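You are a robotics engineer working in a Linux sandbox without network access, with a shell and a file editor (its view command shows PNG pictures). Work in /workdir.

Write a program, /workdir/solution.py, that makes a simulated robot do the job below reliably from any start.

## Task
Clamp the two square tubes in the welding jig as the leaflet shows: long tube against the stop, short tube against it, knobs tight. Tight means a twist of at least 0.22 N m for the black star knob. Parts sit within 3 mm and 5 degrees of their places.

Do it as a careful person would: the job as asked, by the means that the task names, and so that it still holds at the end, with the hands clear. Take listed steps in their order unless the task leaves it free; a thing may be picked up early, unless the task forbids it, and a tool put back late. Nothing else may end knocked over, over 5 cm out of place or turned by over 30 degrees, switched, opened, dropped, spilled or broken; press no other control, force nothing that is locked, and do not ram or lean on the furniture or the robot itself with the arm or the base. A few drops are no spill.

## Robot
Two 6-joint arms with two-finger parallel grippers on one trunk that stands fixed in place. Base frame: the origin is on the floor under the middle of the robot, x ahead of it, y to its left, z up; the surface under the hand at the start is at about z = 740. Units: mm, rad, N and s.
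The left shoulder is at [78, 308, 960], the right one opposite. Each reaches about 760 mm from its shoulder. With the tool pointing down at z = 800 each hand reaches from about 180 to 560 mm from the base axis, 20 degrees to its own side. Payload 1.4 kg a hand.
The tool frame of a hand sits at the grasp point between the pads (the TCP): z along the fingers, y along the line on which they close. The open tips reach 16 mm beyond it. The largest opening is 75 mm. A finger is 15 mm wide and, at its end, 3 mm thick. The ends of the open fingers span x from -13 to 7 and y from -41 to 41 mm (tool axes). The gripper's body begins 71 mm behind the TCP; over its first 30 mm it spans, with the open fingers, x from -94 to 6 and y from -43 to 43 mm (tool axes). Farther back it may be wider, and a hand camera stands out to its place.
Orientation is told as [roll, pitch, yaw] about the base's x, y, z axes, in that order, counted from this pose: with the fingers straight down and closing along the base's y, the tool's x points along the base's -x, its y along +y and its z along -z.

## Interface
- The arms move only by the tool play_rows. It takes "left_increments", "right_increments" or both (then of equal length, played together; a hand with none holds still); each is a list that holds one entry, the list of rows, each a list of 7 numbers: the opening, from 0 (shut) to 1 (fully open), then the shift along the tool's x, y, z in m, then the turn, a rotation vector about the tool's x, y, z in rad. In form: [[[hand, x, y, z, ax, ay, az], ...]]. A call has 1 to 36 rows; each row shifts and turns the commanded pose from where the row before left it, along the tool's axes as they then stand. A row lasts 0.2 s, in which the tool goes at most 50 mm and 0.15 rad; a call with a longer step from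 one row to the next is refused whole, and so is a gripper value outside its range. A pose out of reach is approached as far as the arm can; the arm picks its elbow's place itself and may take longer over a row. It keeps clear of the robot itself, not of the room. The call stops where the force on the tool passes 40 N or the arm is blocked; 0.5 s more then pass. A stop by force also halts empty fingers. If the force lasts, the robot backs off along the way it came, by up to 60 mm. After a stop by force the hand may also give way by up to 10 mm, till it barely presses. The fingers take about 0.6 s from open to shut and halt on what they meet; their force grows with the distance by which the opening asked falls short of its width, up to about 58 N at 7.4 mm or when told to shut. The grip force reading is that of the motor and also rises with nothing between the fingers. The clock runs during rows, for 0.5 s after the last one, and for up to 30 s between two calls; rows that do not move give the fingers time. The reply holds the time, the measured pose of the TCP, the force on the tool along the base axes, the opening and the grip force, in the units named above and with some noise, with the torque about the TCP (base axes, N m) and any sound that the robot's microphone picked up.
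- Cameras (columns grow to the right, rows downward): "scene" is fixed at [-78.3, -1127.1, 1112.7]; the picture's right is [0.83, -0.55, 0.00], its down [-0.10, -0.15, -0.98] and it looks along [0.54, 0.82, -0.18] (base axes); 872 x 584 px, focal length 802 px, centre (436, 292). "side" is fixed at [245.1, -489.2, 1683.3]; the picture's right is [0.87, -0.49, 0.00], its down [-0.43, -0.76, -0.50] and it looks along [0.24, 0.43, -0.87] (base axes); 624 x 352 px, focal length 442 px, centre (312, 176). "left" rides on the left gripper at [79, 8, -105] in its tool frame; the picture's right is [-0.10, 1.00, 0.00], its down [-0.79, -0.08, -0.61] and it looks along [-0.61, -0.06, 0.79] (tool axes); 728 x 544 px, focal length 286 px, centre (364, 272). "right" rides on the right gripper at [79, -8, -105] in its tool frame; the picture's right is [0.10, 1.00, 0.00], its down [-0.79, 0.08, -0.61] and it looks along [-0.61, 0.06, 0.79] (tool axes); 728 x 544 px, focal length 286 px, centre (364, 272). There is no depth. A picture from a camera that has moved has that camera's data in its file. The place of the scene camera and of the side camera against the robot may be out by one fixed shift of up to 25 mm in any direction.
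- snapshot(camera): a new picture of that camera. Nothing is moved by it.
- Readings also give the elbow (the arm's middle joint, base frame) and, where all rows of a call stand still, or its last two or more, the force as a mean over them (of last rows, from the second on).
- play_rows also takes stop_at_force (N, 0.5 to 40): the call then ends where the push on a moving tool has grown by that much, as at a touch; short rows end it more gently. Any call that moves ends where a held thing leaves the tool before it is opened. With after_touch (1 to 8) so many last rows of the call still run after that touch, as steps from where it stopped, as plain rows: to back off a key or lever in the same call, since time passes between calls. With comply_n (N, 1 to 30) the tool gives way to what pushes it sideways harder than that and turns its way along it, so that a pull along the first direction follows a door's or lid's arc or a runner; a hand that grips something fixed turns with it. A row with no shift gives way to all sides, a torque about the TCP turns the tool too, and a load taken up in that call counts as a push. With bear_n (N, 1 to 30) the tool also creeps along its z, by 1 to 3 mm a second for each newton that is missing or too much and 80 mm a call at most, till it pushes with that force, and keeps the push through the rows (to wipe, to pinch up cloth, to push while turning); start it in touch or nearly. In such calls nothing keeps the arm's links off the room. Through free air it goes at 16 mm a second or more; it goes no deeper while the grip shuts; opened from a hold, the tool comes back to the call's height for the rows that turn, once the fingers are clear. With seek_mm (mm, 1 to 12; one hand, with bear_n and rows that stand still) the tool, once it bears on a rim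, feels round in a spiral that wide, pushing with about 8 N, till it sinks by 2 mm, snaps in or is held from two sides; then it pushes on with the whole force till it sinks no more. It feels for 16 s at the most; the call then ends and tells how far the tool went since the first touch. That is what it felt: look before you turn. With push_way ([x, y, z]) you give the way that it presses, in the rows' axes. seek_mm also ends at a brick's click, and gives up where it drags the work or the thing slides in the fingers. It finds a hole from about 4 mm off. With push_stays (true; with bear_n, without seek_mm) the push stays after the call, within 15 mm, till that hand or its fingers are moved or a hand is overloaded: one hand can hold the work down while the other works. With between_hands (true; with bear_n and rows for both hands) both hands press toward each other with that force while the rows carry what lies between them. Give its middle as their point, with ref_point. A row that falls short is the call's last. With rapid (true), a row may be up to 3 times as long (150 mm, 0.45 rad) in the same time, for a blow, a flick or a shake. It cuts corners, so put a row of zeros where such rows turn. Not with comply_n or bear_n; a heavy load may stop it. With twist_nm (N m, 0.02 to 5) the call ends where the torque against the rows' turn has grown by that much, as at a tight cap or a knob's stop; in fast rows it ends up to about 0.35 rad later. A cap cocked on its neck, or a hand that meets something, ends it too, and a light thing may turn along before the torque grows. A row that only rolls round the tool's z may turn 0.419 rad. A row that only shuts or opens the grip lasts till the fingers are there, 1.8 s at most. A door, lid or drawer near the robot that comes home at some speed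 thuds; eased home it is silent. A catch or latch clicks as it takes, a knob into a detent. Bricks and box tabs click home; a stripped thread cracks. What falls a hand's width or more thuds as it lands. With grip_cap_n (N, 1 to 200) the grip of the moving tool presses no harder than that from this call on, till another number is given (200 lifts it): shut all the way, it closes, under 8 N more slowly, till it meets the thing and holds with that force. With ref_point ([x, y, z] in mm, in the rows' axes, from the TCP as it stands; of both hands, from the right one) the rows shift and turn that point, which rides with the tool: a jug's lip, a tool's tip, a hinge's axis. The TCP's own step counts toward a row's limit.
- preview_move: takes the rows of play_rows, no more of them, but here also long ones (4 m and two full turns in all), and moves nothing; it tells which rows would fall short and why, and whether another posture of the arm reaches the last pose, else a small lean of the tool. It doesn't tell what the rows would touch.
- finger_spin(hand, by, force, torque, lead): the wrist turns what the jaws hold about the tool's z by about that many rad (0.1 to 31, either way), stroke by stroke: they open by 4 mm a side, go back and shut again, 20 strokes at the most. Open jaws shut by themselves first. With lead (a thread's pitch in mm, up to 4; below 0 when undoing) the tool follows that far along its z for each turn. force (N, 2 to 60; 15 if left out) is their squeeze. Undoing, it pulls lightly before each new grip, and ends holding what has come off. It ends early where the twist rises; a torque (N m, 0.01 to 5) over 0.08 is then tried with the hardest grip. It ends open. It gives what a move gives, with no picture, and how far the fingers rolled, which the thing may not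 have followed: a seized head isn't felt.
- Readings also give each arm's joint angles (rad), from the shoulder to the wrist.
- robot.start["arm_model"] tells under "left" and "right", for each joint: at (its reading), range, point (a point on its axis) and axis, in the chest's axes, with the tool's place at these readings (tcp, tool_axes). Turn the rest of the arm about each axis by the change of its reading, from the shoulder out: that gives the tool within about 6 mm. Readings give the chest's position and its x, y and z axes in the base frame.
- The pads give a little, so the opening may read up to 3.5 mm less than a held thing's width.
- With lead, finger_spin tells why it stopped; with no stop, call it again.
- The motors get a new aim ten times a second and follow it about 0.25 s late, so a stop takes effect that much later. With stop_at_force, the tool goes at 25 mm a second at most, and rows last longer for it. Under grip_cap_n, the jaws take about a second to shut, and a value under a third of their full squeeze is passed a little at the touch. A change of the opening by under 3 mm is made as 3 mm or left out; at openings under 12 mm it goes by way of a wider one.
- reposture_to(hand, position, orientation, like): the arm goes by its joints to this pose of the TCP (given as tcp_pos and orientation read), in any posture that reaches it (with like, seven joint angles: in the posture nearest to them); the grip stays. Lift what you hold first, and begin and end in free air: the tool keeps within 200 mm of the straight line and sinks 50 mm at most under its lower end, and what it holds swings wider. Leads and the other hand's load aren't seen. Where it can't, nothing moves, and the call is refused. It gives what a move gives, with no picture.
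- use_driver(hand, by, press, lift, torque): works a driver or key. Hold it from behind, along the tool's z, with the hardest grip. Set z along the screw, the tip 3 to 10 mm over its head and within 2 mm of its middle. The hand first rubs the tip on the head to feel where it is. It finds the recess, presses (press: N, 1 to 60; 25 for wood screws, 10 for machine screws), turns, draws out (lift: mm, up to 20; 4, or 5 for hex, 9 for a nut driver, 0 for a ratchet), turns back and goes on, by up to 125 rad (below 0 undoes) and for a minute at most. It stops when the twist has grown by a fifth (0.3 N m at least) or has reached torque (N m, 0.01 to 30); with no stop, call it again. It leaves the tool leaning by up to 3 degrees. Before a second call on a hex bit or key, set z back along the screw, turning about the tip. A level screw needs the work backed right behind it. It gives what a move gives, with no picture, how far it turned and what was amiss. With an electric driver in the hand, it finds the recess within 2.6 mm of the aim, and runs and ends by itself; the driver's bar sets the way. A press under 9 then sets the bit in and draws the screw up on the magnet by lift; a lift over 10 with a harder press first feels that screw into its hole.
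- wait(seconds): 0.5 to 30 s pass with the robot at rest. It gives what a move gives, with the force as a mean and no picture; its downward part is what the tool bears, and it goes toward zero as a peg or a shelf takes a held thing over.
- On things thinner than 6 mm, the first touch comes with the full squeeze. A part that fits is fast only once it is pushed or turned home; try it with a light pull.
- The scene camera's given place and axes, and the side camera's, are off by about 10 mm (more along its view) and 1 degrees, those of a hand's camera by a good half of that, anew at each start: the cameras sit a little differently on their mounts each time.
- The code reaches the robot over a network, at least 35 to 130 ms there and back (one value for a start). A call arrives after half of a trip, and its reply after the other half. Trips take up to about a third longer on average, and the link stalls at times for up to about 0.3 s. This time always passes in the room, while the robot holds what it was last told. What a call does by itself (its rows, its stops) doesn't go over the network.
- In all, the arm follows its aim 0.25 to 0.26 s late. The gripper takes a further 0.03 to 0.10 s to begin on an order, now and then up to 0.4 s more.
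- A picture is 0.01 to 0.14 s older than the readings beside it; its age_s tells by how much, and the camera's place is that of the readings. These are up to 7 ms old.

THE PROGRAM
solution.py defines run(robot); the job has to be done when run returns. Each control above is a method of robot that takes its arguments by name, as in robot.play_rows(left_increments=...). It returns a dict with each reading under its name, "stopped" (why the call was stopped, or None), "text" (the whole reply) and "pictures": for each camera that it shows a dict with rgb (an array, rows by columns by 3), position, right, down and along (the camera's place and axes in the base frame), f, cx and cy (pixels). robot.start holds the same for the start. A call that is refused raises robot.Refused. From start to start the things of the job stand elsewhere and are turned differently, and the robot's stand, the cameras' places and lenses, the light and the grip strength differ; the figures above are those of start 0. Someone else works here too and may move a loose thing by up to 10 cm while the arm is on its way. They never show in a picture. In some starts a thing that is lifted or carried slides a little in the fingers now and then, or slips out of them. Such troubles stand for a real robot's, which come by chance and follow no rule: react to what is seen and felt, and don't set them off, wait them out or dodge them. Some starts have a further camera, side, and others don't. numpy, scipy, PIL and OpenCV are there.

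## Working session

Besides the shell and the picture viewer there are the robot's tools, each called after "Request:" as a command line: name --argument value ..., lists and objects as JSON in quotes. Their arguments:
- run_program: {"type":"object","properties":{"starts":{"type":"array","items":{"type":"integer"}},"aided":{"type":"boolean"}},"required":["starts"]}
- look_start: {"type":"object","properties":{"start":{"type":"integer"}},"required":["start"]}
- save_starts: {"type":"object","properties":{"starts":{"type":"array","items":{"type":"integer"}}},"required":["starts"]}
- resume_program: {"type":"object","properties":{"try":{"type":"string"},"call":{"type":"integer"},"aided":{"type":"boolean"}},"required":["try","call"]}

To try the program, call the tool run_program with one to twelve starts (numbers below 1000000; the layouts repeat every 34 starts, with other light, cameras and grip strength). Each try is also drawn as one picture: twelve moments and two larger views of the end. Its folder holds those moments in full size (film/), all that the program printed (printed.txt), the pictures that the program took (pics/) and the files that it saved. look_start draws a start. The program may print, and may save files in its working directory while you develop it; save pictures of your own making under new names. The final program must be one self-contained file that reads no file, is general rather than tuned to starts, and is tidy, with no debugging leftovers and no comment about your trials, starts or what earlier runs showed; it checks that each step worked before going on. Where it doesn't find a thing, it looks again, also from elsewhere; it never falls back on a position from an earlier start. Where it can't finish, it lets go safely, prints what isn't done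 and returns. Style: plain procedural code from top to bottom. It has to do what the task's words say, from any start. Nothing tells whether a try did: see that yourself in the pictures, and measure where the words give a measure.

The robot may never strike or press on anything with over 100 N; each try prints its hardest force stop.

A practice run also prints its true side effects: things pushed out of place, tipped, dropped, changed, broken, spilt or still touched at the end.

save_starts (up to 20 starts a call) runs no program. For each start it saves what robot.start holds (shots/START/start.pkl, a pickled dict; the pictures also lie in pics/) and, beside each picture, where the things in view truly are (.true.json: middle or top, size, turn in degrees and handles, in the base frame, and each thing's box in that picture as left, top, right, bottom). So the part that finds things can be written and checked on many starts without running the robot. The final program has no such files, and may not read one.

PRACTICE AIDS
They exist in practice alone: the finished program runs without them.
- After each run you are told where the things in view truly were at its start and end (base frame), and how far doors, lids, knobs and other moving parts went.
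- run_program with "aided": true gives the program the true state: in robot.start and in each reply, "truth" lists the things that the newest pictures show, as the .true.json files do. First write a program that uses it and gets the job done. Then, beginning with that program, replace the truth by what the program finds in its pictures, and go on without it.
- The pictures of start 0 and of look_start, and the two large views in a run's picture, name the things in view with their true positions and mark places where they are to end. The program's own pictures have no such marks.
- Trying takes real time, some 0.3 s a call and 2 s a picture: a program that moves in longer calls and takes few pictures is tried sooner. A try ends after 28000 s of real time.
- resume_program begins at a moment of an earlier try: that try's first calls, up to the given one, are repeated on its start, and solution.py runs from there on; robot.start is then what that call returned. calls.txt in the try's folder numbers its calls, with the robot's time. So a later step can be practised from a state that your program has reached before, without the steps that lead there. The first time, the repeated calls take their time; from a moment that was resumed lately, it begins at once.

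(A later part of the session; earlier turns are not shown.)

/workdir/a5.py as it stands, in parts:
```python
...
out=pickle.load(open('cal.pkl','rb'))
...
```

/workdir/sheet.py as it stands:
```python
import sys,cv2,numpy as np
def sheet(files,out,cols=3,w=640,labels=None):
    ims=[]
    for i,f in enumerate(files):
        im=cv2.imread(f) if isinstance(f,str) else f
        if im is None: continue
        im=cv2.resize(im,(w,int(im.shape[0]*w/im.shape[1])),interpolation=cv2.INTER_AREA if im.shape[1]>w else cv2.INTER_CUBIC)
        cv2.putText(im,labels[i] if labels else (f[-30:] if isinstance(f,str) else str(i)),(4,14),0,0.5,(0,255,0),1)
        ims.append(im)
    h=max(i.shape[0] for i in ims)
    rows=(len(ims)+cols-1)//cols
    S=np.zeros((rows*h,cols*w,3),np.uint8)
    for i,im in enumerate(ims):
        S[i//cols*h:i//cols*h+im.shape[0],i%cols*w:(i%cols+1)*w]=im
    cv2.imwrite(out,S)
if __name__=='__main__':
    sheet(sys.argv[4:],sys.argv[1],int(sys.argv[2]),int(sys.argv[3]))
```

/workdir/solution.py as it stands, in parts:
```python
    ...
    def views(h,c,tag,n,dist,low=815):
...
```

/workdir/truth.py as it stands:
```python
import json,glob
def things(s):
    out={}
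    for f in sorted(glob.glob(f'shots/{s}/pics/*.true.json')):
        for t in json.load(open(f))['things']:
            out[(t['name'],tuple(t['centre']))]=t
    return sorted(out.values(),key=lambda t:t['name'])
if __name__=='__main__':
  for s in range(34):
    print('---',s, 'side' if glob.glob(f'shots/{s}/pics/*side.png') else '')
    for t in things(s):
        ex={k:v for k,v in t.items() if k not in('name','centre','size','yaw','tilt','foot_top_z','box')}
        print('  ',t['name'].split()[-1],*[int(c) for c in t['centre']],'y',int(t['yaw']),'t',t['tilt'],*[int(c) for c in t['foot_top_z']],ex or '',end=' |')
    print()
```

View /workdir/v/a.png

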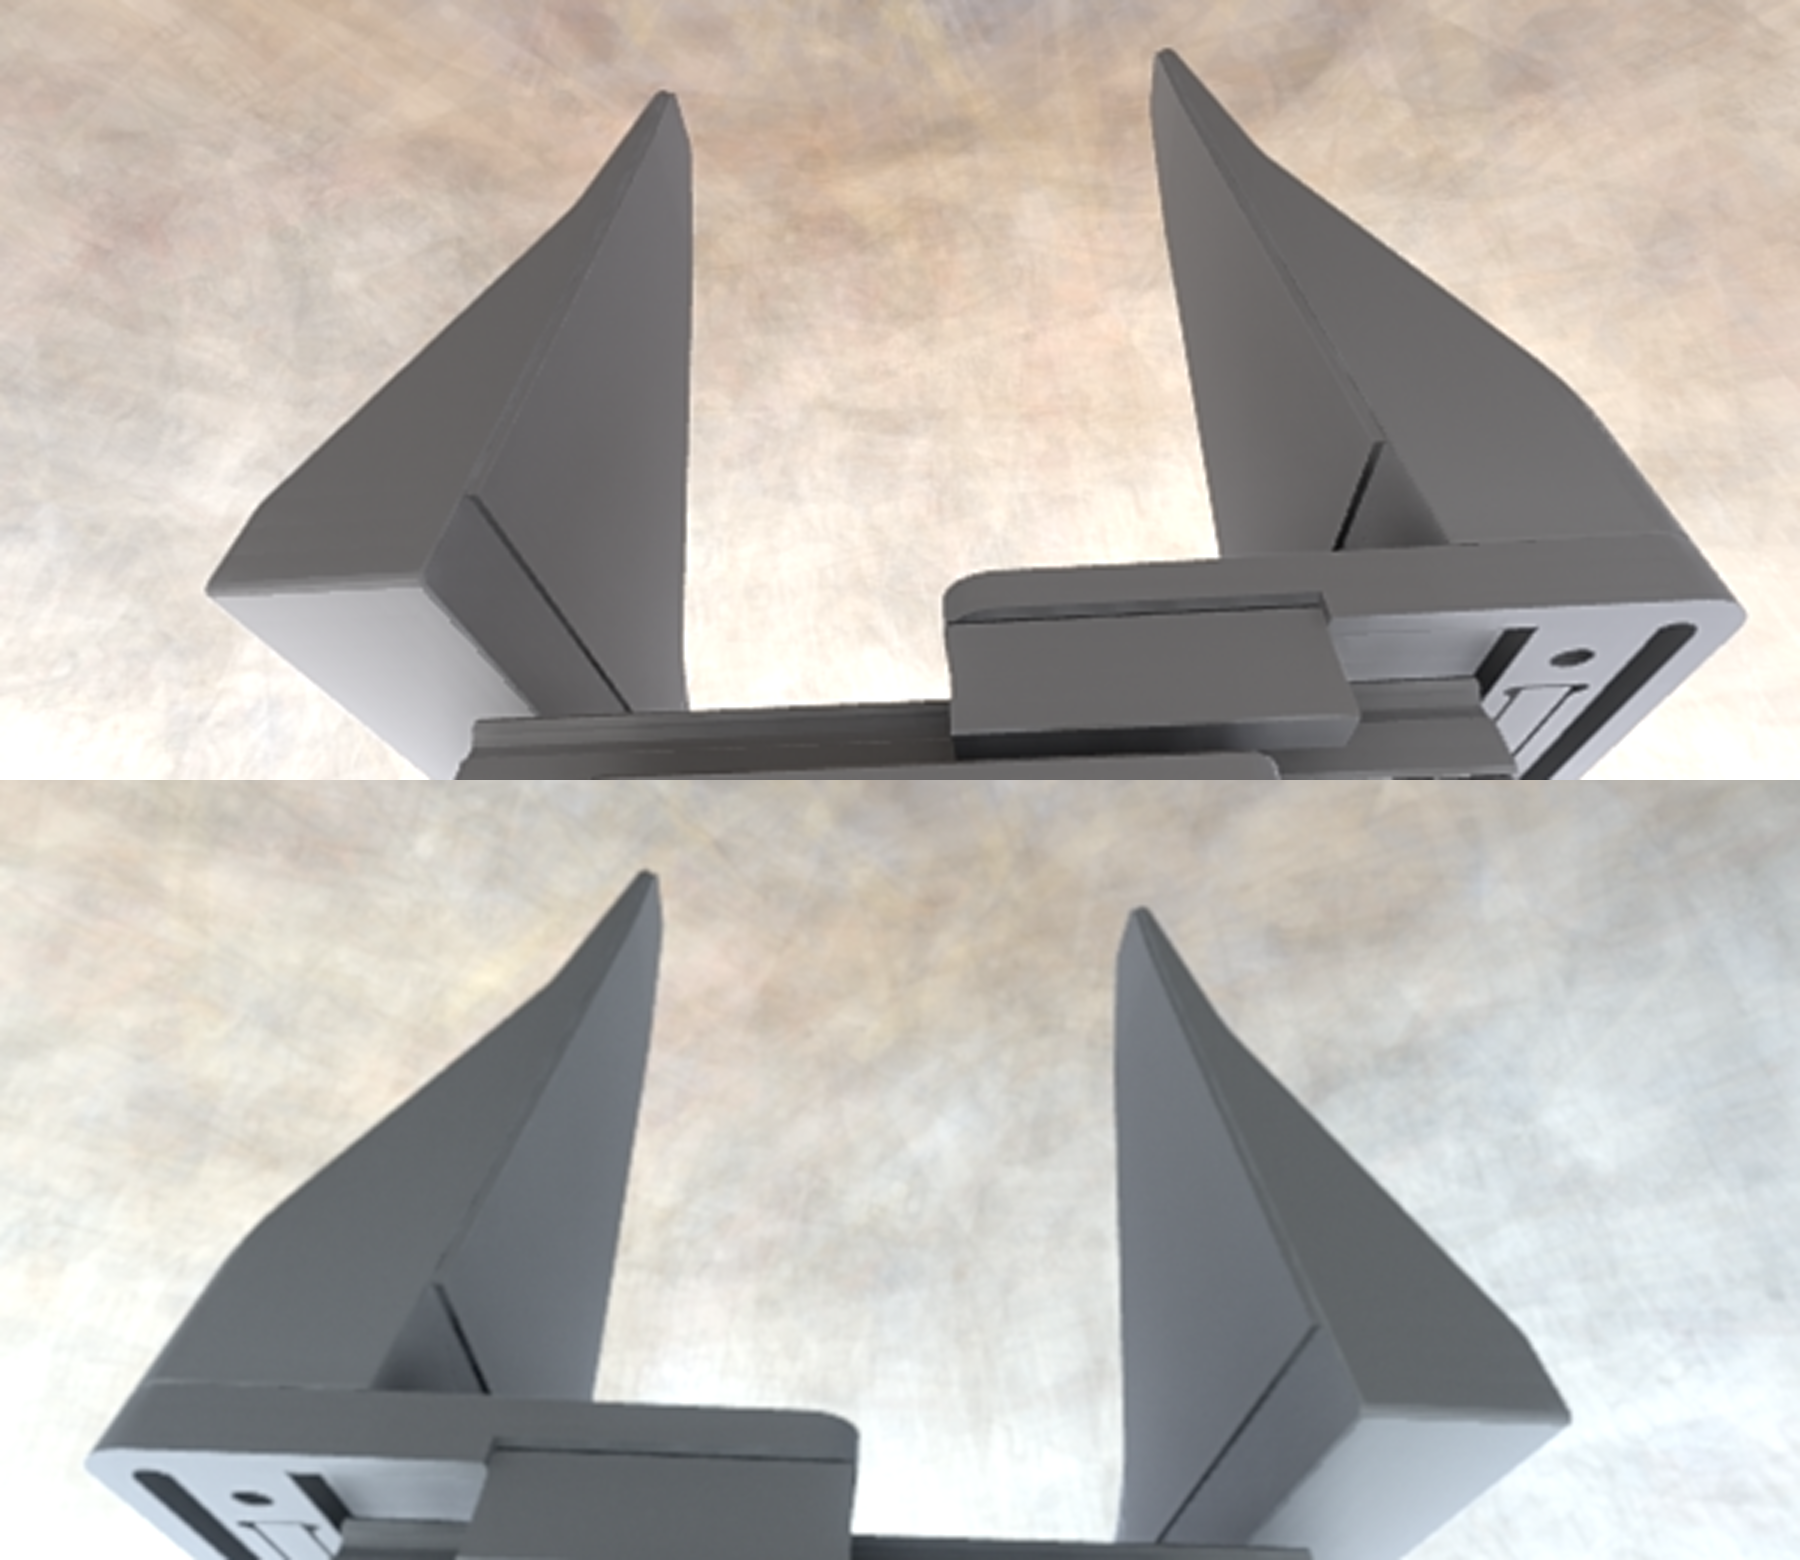

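```bash
mkdir -p /workdir/src; cd /workdir
cat > src/a_geom.py <<'E'
"""Clamp two square tubes in the welding jig, in the order of the leaflet.

All poses are 4x4 matrices in millimetres in the jig's frame: the origin is the middle of
the plate's top, x points away from the yellow stripe and z up. Each arm calibrates itself
against the plate's hole pattern. Parts are found by fitting their edges in the pictures of
the hand cameras, and are regripped or passed on where one grip can't take them to their place.
"""
import itertools
from types import SimpleNamespace as Record

import cv2
import numpy as np
from scipy.spatial import ConvexHull
from scipy.spatial.transform import Rotation

PI = np.pi
DEG = PI / 180
X, Y, Z = np.eye(3)
HANDS = ("left", "right")
BENCH = -26.0
SLAB = 18.0


class Trouble(Exception):
    """A step did not work out."""


# ---------------------------------------------------------------- geometry

def turn(axis, angle):
    return cv2.Rodrigues(np.asarray(axis, float) * angle)[0]


def frame(place=(0, 0, 0), axes=None):
    pose = np.eye(4)
    pose[:3, 3] = place
    if axes is not None:
        pose[:3, :3] = axes
    return pose


def spun(axis, angle, place=(0, 0, 0)):
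    return frame(place, turn(axis, angle))


def inverse(pose):
    return frame(-pose[:3, :3].T @ pose[:3, 3], pose[:3, :3].T)


def carry(pose, points):
    return np.asarray(points, float) @ pose[:3, :3].T + pose[:3, 3]


def unit(vectors):
    return vectors / np.maximum(np.linalg.norm(vectors, axis=-1, keepdims=True), 1e-9)


def size(vector):
    return float(np.linalg.norm(vector))


def rotation_vector(axes):
    return Rotation.from_matrix(axes).as_rotvec()


def shifted(pose, shift):
    return frame(pose[:3, 3] + shift, pose[:3, :3])


def nudged(pose, change, pivot):
    """The pose shifted by change[:3] and turned by change[3:] about the pivot."""
    axes = turn(change[3:], 1)
    return frame(pivot + change[:3] - axes @ pivot, axes) @ pose


def difference(pose, origin, pivot):
    """The change that takes origin to pose, for a pivot in their own frame."""
    return np.r_[carry(pose, pivot) - carry(origin, pivot),
                 rotation_vector(pose[:3, :3] @ origin[:3, :3].T)]


def slope(pose):
    return float(np.arccos(np.clip(pose[2, 2], -1, 1)))


def heading(pose):
    return float(np.arctan2(pose[1, 0], pose[0, 0]))


# ---------------------------------------------------------------- shapes

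def circle(radius, z, middle=(0, 0), count=28):
    angles = np.arange(count) * 2 * PI / count
    return np.c_[middle[0] + radius * np.cos(angles), middle[1] + radius * np.sin(angles),
                 np.full(count, float(z))]


def rectangle(x0, x1, y0, y1, z):
    return np.array([[x0, y0, z], [x1, y0, z], [x1, y1, z], [x0, y1, z]], float)


def edge_points(start, end, first, second, step):
    """Points along an edge: place, direction, and the normals of the two faces."""
    count = max(1, round(size(end - start) / step))
    places = start + np.outer((np.arange(count) + 0.5) / count, end - start)
    return np.c_[places, np.tile(np.r_[unit(end - start), first, second], (count, 1))]


def marking(outline, normal, step=2.5):
    ends = np.roll(outline, -1, 0)
    return np.vstack([edge_points(a, b, normal, normal, step) for a, b in zip(outline, ends)])


def loft_edges(low, high, step=2.5):
    """Edges of the body between two outlines that run anticlockwise about low -> high."""
    up = unit(high.mean(0) - low.mean(0))
    next_low, next_high = np.roll(low, -1, 0), np.roll(high, -1, 0)
    sides = unit(np.cross(next_low - low, high - low))
    edges = []
    for i, side in enumerate(sides):
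        edges += [edge_points(low[i], next_low[i], -up, side, step),
                  edge_points(high[i], next_high[i], up, side, step),
                  edge_points(low[i], high[i], sides[i - 1], side, step)]
    return np.vstack(edges)


def solid(corners):
    """A convex body: its corners and the planes that bound it."""
    hull = ConvexHull(corners)
    planes = np.unique(hull.equations.round(4), axis=0)
    return Record(corners=hull.points[hull.vertices], planes=planes)


def block(x0, x1, y0, y1, z0, z1):
    return solid(np.vstack([rectangle(x0, x1, y0, y1, z0), rectangle(x0, x1, y0, y1, z1)]))


def shape(lofts, marks=(), solids=None, step=2.5):
    """A rigid thing made of lofts; solids stand in for them where they aren't convex."""
    edges = np.vstack([loft_edges(low, high, step) for low, high in lofts] + list(marks))
    bend = np.sum(edges[:, 6:9] * edges[:, 9:12], axis=1)
    solids = solids or [solid(np.vstack(loft)) for loft in lofts]
    corners = np.vstack([body.corners for body in solids])
    return Record(edges=edges, sharp=(bend < 0.85) | (bend > 0.99999), solids=solids,
                  corners=corners, middle=(corners.min(0) + corners.max(0)) / 2)


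def profile(points, x):
    return np.array([[x, y, z] for y, z in points], float)


def cradle_shape():
    wall = [(13.3, 6), (13.3, 21), (15.5, 24), (19, 24), (19, 0)]
    outline = [(y, z) for y, z in wall[::-1]] + [(-y, z) for y, z in wall]
    pin = (circle(7.8, -16), circle(7.8, 0))
    solids = [block(-11, 11, -19, 19, 0, 6), solid(np.vstack(pin))]
    solids += [solid([[x, side * y, z] for y, z in wall + [(13.3, 0)] for x in (-11, 11)])
               for side in (-1, 1)]
    return shape([(profile(outline, -11), profile(outline, 11)), pin], solids=solids, step=2)


def stop_shape():
    return shape([(circle(11.5, 0), circle(11.5, 34)), (circle(7.8, -16), circle(7.8, 0))])


def knob_shape():
    angles = np.arange(42) * 2 * PI / 42
    radii = 16.2 + 1.4 * np.cos(7 * angles)
    star = np.c_[radii * np.cos(angles), radii * np.sin(angles), np.zeros(42)]
    hub = (circle(10, 0), circle(10, 12))
    solids = [solid(np.vstack(hub)), solid(np.vstack([circle(15, 12), circle(15, 28)]))]
    marks = [marking(circle(4.1, 28, count=12), Z), marking(circle(4.8, 0, count=12), -Z),
             marking(circle(14.8, 28), Z)]
    knob = shape([(star + 12.5 * Z, star + 26.5 * Z), hub], marks, solids)
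    knob.corners = np.vstack([knob.corners, star[::6] + 12.5 * Z, star[::6] + 26.5 * Z])
    return knob


def tube_shape(length):
    square = [(-12.5, -12.5), (12.5, -12.5), (12.5, 12.5), (-12.5, 12.5)]
    return shape([(profile(square, -length / 2), profile(square, length / 2))], step=3)


def bridge_shape():
    outline = [(-72, 0), (-66, 0), (-66, 31), (66, 31), (66, 0), (72, 0), (72, 41), (-72, 41)]
    solids = [block(-11, 11, -72, 72, 31, 41), block(-11, 11, -72, -66, 0, 31),
              block(-11, 11, 66, 72, 0, 31)]
    marks = [marking(circle(5, z, (0, y), 16), normal, 2)
             for y in (-45, 45) for z, normal in ((41, Z), (31, -Z))]
    return shape([(profile(outline, -11), profile(outline, 11))], marks, solids, step=3)


def slab_shape(depth, width):
    return shape([(rectangle(-depth / 2, depth / 2, -width / 2, width / 2, 0),
                   rectangle(-depth / 2, depth / 2, -width / 2, width / 2, SLAB))], step=8)


HOLES = np.array([[x, y, 0.0] for x in (-50, 0, 50) for y in (-100, -50, 0, 50, 100)])
RINGS = [(50, 50), (50, -50), (0, 0), (-50, 0), (50, 100)]
STUDS = [(-25, 45), (-25, -45)]
STUD_TOP = 55.0


def plate_shape():
    slab = (rectangle(-85, 85, -135, 135, -12), rectangle(-85, 85, -135, 135, 0))
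    marks = [marking(circle(8.15, 0, hole, 16), Z) for hole in HOLES]
    marks += [marking(circle(12.6, 0, ring, 16), Z, 5) for ring in RINGS]
    marks.append(marking(rectangle(-82.4, -71.9, -131, 131, 0), Z, 6))
    solids = [block(-85, 85, -135, 135, BENCH, 0)]
    solids += [solid(np.vstack([circle(4.6, z, stud, 8) for z in (0, STUD_TOP)])) for stud in STUDS]
    plate = shape([slab], marks, solids, step=8)
    on_top = plate.edges[:, 2] > -0.1
    plate.edges, plate.sharp = plate.edges[on_top], plate.sharp[on_top]
    return plate


SHAPES = {"plate": plate_shape(), "board": slab_shape(280, 240), "rack": slab_shape(240, 160),
          "cradle": cradle_shape(), "stop": stop_shape(), "knob": knob_shape(),
          "long tube": tube_shape(200), "short tube": tube_shape(120), "bridge": bridge_shape()}

# Sections of a finger: z, x of its far edge, and its thickness.
FINGER = [(16, -8, 3), (-10, -30, 12), (-30, -50, 27), (-44, -78, 45), (-52, -94, 47), (-71, -94, 47)]


def hand_solids(width):
    """Fingers and body of a gripper in its tool frame."""
    solids = [block(-94, 7, -52, 52, -101, -64)]
    for side in (-1, 1):
        inner = side * width / 2
        sections = [rectangle(far, 6, inner, inner + side * thick, z) for z, far, thick in FINGER]
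        solids += [solid(np.vstack(pair)) for pair in zip(sections, sections[1:])]
    return solids


E
cat > src/c_fit.py <<'E'
# ---------------------------------------------------------------- fitting edges

def project(view, points):
    """Pixels and depths of points."""
    local = (points - view.camera[:3, 3]) @ view.camera[:3, :3]
    depth = np.maximum(local[..., 2], 1e-3)
    return local[..., :2] / depth[..., None] * view.focal + view.centre, depth


def rays(view, pixels):
    pixels = np.asarray(pixels, float)
    local = np.concatenate([(pixels - view.centre) / view.focal, np.ones(pixels.shape[:-1] + (1,))], -1)
    return local @ view.camera[:3, :3].T


def on_level(view, pixels, z):
    """Where the rays of pixels meet a level plane."""
    along, eye = rays(view, pixels), view.camera[:3, 3]
    return eye + along * ((z - eye[2]) / np.minimum(along[..., 2:], -1e-3))


def sample(image, pixels):
    pixels = pixels.astype(np.float32)
    return cv2.remap(image, pixels[..., 0], pixels[..., 1], cv2.INTER_LINEAR, borderMode=cv2.BORDER_REPLICATE)


def hidden(points, eye, solids, margin):
    """Which points the solids, grown by the margin, hide from the eye."""
    covered = np.zeros(len(points), bool)
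    for body in solids:
        outside = points @ body.planes[:, :3].T + body.planes[:, 3] - margin
        rate = (eye - points) @ body.planes[:, :3].T
        crossing = -outside / np.where(np.abs(rate) < 1e-9, 1e-9, rate)
        enter = np.where(rate < 0, crossing, 0).max(1)
        leave = np.where(rate >= 0, crossing, 1).min(1)
        covered |= np.minimum(leave, 1) > np.maximum(enter, 0)
    return covered


def in_sight(view, points, others):
    """Which points lie in the picture, behind neither the hand nor other things."""
    pixels, depth = project(view, points)
    height, width = view.hand_depth.shape
    seen = (depth > 20) & np.all((pixels > 4) & (pixels < [width - 5, height - 5]), axis=1)
    columns, rows = np.clip(pixels.round(), 0, [width - 1, height - 1]).astype(int).T
    seen &= view.hand_depth[rows, columns] > 1e3
    for thing in others:
        into = inverse(thing.pose)
        solids = SHAPES[thing.kind].solids
        seen[seen] = ~hidden(carry(into, points[seen]), carry(into, view.camera[:3, 3]), solids, thing.halo)
    return seen


def visible_edges(view, model, pose, others):
    eye = carry(inverse(pose), view.camera[:3, 3])
    sight = eye - model.edges[:, :3]
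    first = np.sum(sight * model.edges[:, 6:9], axis=1) > 0
    second = np.sum(sight * model.edges[:, 9:12], axis=1) > 0
    edges = model.edges[(first != second) | (first & model.sharp)]
    edges = edges[~hidden(edges[:, :3], eye, model.solids, -0.2)]
    return edges[in_sight(view, carry(pose, edges[:, :3]), others)]


def find_edges(view, pixels, across, spread):
    """Along each line, the offset of the likeliest edge and how clear that edge is."""
    reach = int(np.ceil(2.5 * spread)) + 2
    offsets = np.arange(-reach, reach + 0.1, 0.5)
    lines = pixels[:, None] + offsets[:, None] * across[:, None]
    along = across[:, None, ::-1] * [1, -1]
    colours = sample(view.image, lines + 0.8 * along) + sample(view.image, lines - 0.8 * along)
    change = (colours[:, 3:] - colours[:, :-3]) / (colours[:, 3:] + colours[:, :-3] + 100).mean(2, keepdims=True) ** 0.5
    grey = change.mean(2)
    strength = np.sqrt(grey ** 2 + 2 * ((change - grey[..., None]) ** 2).sum(2))
    before, here, after = strength[:, :-2], strength[:, 1:-1], strength[:, 2:]
    places = offsets[2:-3] + 0.25 + 0.25 * (after - before) / np.maximum(2 * here - before - after, 1e-6)
    clarity = np.where((here >= before) & (here > after), here ** 2 / (here ** 2 + 0.4), 0)
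    best = np.argmax(clarity * here ** 0.3 * np.exp(-0.5 * np.minimum((places / spread) ** 2, 50)), axis=1)
    rows = np.arange(len(pixels))
    clarity = clarity[rows, best]
    return np.where(clarity > 0, places[rows, best], 0), clarity


def edge_equations(view, edges, pose, pivot, spread):
    """Offsets of the picture's edges from the model's, and their rates with a nudge."""
    points = carry(pose, edges[:, :3])
    pixels, depth = project(view, points)
    along = unit(project(view, points + 0.1 * edges[:, 3:6] @ pose[:3, :3].T)[0] - pixels)
    across = along[:, ::-1] * [1, -1]
    offsets, clarity = find_edges(view, pixels, across, spread)
    radial = np.sum(across * (pixels - view.centre), axis=1)
    pull = np.c_[across * view.focal, -radial] / depth[:, None] @ view.camera[:3, :3].T
    return np.c_[pull, np.cross(points - pivot, pull)], offsets, clarity


def leeway(shift, angle, axes=np.eye(3)):
    """The weight of a guess that holds to so many mm and degrees along the given axes."""
    spreads = np.r_[np.broadcast_to(shift, 3), np.broadcast_to(angle, 3) * DEG]
    basis = np.kron(np.eye(2), axes)
    return basis @ np.diag(spreads ** -2.0) @ basis.T


def fit_pose(views, model, guess, prior, others=(), spreads=(4, 3, 2, 1.5, 1, 1)):
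    """Move the model from the guess onto the edges in the views."""
    pose, score, count, weight = guess, 0.0, 0, np.zeros((6, 6))
    for step, spread in enumerate(spreads):
        pivot = carry(pose, model.middle)
        if step % 3 == 0:
            seen = [(view, visible_edges(view, model, pose, others)) for view in views]
        parts = [edge_equations(view, edges, pose, pivot, spread) for view, edges in seen if len(edges)]
        if not parts:
            break
        rates, offsets, clarity = map(np.concatenate, zip(*parts))
        drift = difference(pose, guess, model.middle)
        change = np.zeros(6)
        for _ in range(3):
            misfit = offsets - rates @ change
            trust = 0.3 * clarity / (1 + (misfit / spread) ** 2) ** 2
            weight = (rates.T * trust) @ rates
            change = np.linalg.solve(weight + prior, (rates.T * trust) @ offsets - prior @ drift)
        pose = nudged(pose, change, pivot)
        score, count = float(np.mean(clarity * np.exp(-0.5 * misfit ** 2))), len(offsets)
    return Record(pose=pose, score=score, count=count, weight=weight)


E
cat > dev.py <<'E'
import glob,pickle,sys,os
def load(names=None):
    ns={}
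    for f in sorted(glob.glob('/workdir/src/*.py')):
        if names is None or os.path.basename(f)[0] in names: exec(compile(open(f).read(),f,'exec'),ns)
    return ns
def overlay(ns,view,items,half=None,centre=None,k=4,gamma=.7,others=()):
    import numpy as np,cv2
    im=np.clip(255*(np.maximum(view.image[...,::-1],0)/255.)**gamma,0,255).astype(np.uint8)
    o=np.zeros(2)
    if half:
        c=ns['project'](view,np.array([centre]))[0][0].round().astype(int);c=np.clip(c,-half,[728+half,544+half]);o=c-half
        im=cv2.warpAffine(im,np.float32([[1,0,-o[0]],[0,1,-o[1]]]),(2*half,2*half))
    im=cv2.resize(im,None,fx=k,fy=k,interpolation=cv2.INTER_CUBIC)
    for model,pose in items:
        e=ns['visible_edges'](view,model,pose,others)
        for u in ns['project'](view,ns['carry'](pose,e[:,:3]))[0]:
            cv2.circle(im,tuple((((u-o+.5)*k-.5)*4).round().astype(int).tolist()),4 if k>=2 else 2,(0,255,0),-1,cv2.LINE_AA,2)
    return im
E
cat > b1.py <<'E'
from dev import *
from sheet import sheet
ns=load('ac');globals().update(ns)
np.set_printoptions(suppress=True,precision=2,linewidth=200)
V=pickle.load(open('geo.pkl','rb'))
def mkview(e):
    C=e['D'].copy();C[:3,3]-=[440,30,764]
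    hd=np.full((544,728),1e4,np.float32);hd[235:]=0
    return Record(camera=C,focal=285.9,centre=np.array([363.5,271.5]),image=e['rgb'].astype(np.float32),hand_depth=hd)
G={'cradle':('cradle[256',frame([256-440,-108,-10],turn(Z,110*DEG))),'stop':('stop',frame([225,272,-10])),
'knob':('knob[315',frame([315-440,-362,-8],turn(Z,-104*DEG))),'bridge':('bridge',frame([387-440,-286,-8],turn(Z,-2*DEG))),'short tube':('short',frame([11,-289,4.5],turn(Z,-92*DEG)))}
if __name__=='__main__':
  ims=[]
  for k,(tag,g) in G.items():
    vs=[mkview(e) for e in V if tag in e['tag']]
    f=max((fit_pose(vs,SHAPES[k],g@spun(Z,a),leeway(5,5)) for a in ([0,.3,.6] if k=='knob' else [0])),key=lambda f:f.score)
    print(k,f.score,f.count,difference(f.pose,g,np.zeros(3))*[1,1,1,57,57,57])
    for v in vs[:4]:
        f1=fit_pose([v],SHAPES[k],f.pose,leeway(.6,.3));print('   ',f1.score,difference(f1.pose,f.pose,np.zeros(3))*[1,1,1,57,57,57])
        ims.append(overlay(ns,v,[(SHAPES[k],f1.pose)],60 if k in('cradle','stop','knob') else 120,carry(f.pose,SHAPES[k].middle),4 if k in('cradle','stop','knob') else 2))
  sheet(ims[:16],'v/a.png',4,480)
E
python3 b1.py
```

```text
cradle 0.5315115341517728 1098 [-0.12  0.09  1.82  0.18 -0.06  0.17]
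    0.6268762714444193 [ 0.48 -0.36 -0.23 -0.05 -0.03  0.02]
    0.5991455233616791 [ 0.25 -0.02 -0.55  0.01  0.   -0.06]
    0.6070253171039984 [-0.2   0.21 -0.51  0.06 -0.02  0.04]
    0.5546944311455337 [ 0.   -0.08 -0.81  0.05 -0.    0.01]
stop 0.6052974751736343 438 [ 0.58  0.05  0.9   0.55 -0.08 -0.48]
    0.7266349623675904 [-0.3  -0.35 -0.1  -0.02  0.03 -0.  ]
    0.8237757731689306 [ 0.16  0.04 -0.12  0.02 -0.05 -0.  ]
    0.7607735583707427 [-0.47  0.08 -1.09 -0.08 -0.03 -0.  ]
    0.7633504992418821 [ 0.22 -0.21  0.02 -0.09  0.06  0.  ]
knob 0.0 0 [0. 0. 0. 0. 0. 0.]
bridge 0.6289176033397577 1017 [-0.71 -0.15  0.85  0.13 -0.49 -0.22]
    0.8917751019132719 [ 0.15  0.37 -0.27  0.01  0.09 -0.13]
    0.639567399916703 [ 0.75 -0.29 -0.83 -0.02 -0.01  0.2 ]
    0.8272051519120188 [-0.03  0.4  -0.11  0.01  0.05  0.01]
    0.6984366375445464 [-0.23 -0.52 -0.    0.07  0.01 -0.22]
short tube 0.6263078706263119 701 [-0.46  0.44  0.86  0.23  0.6  -0.39]
    0.9134756302500745 [ 0.09 -0.   -0.24 -0.    0.01  0.04]
    0.618694149752088 [ 0.67 -0.26 -0.3   0.09  0.03 -0.03]
    0.820794473716407 [-0.13  0.29 -0.03 -0.06 -0.05  0.09]
    0.5686184250917102 [-0.07 -0.04 -0.03 -0.01 -0.12 -0.02]
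```

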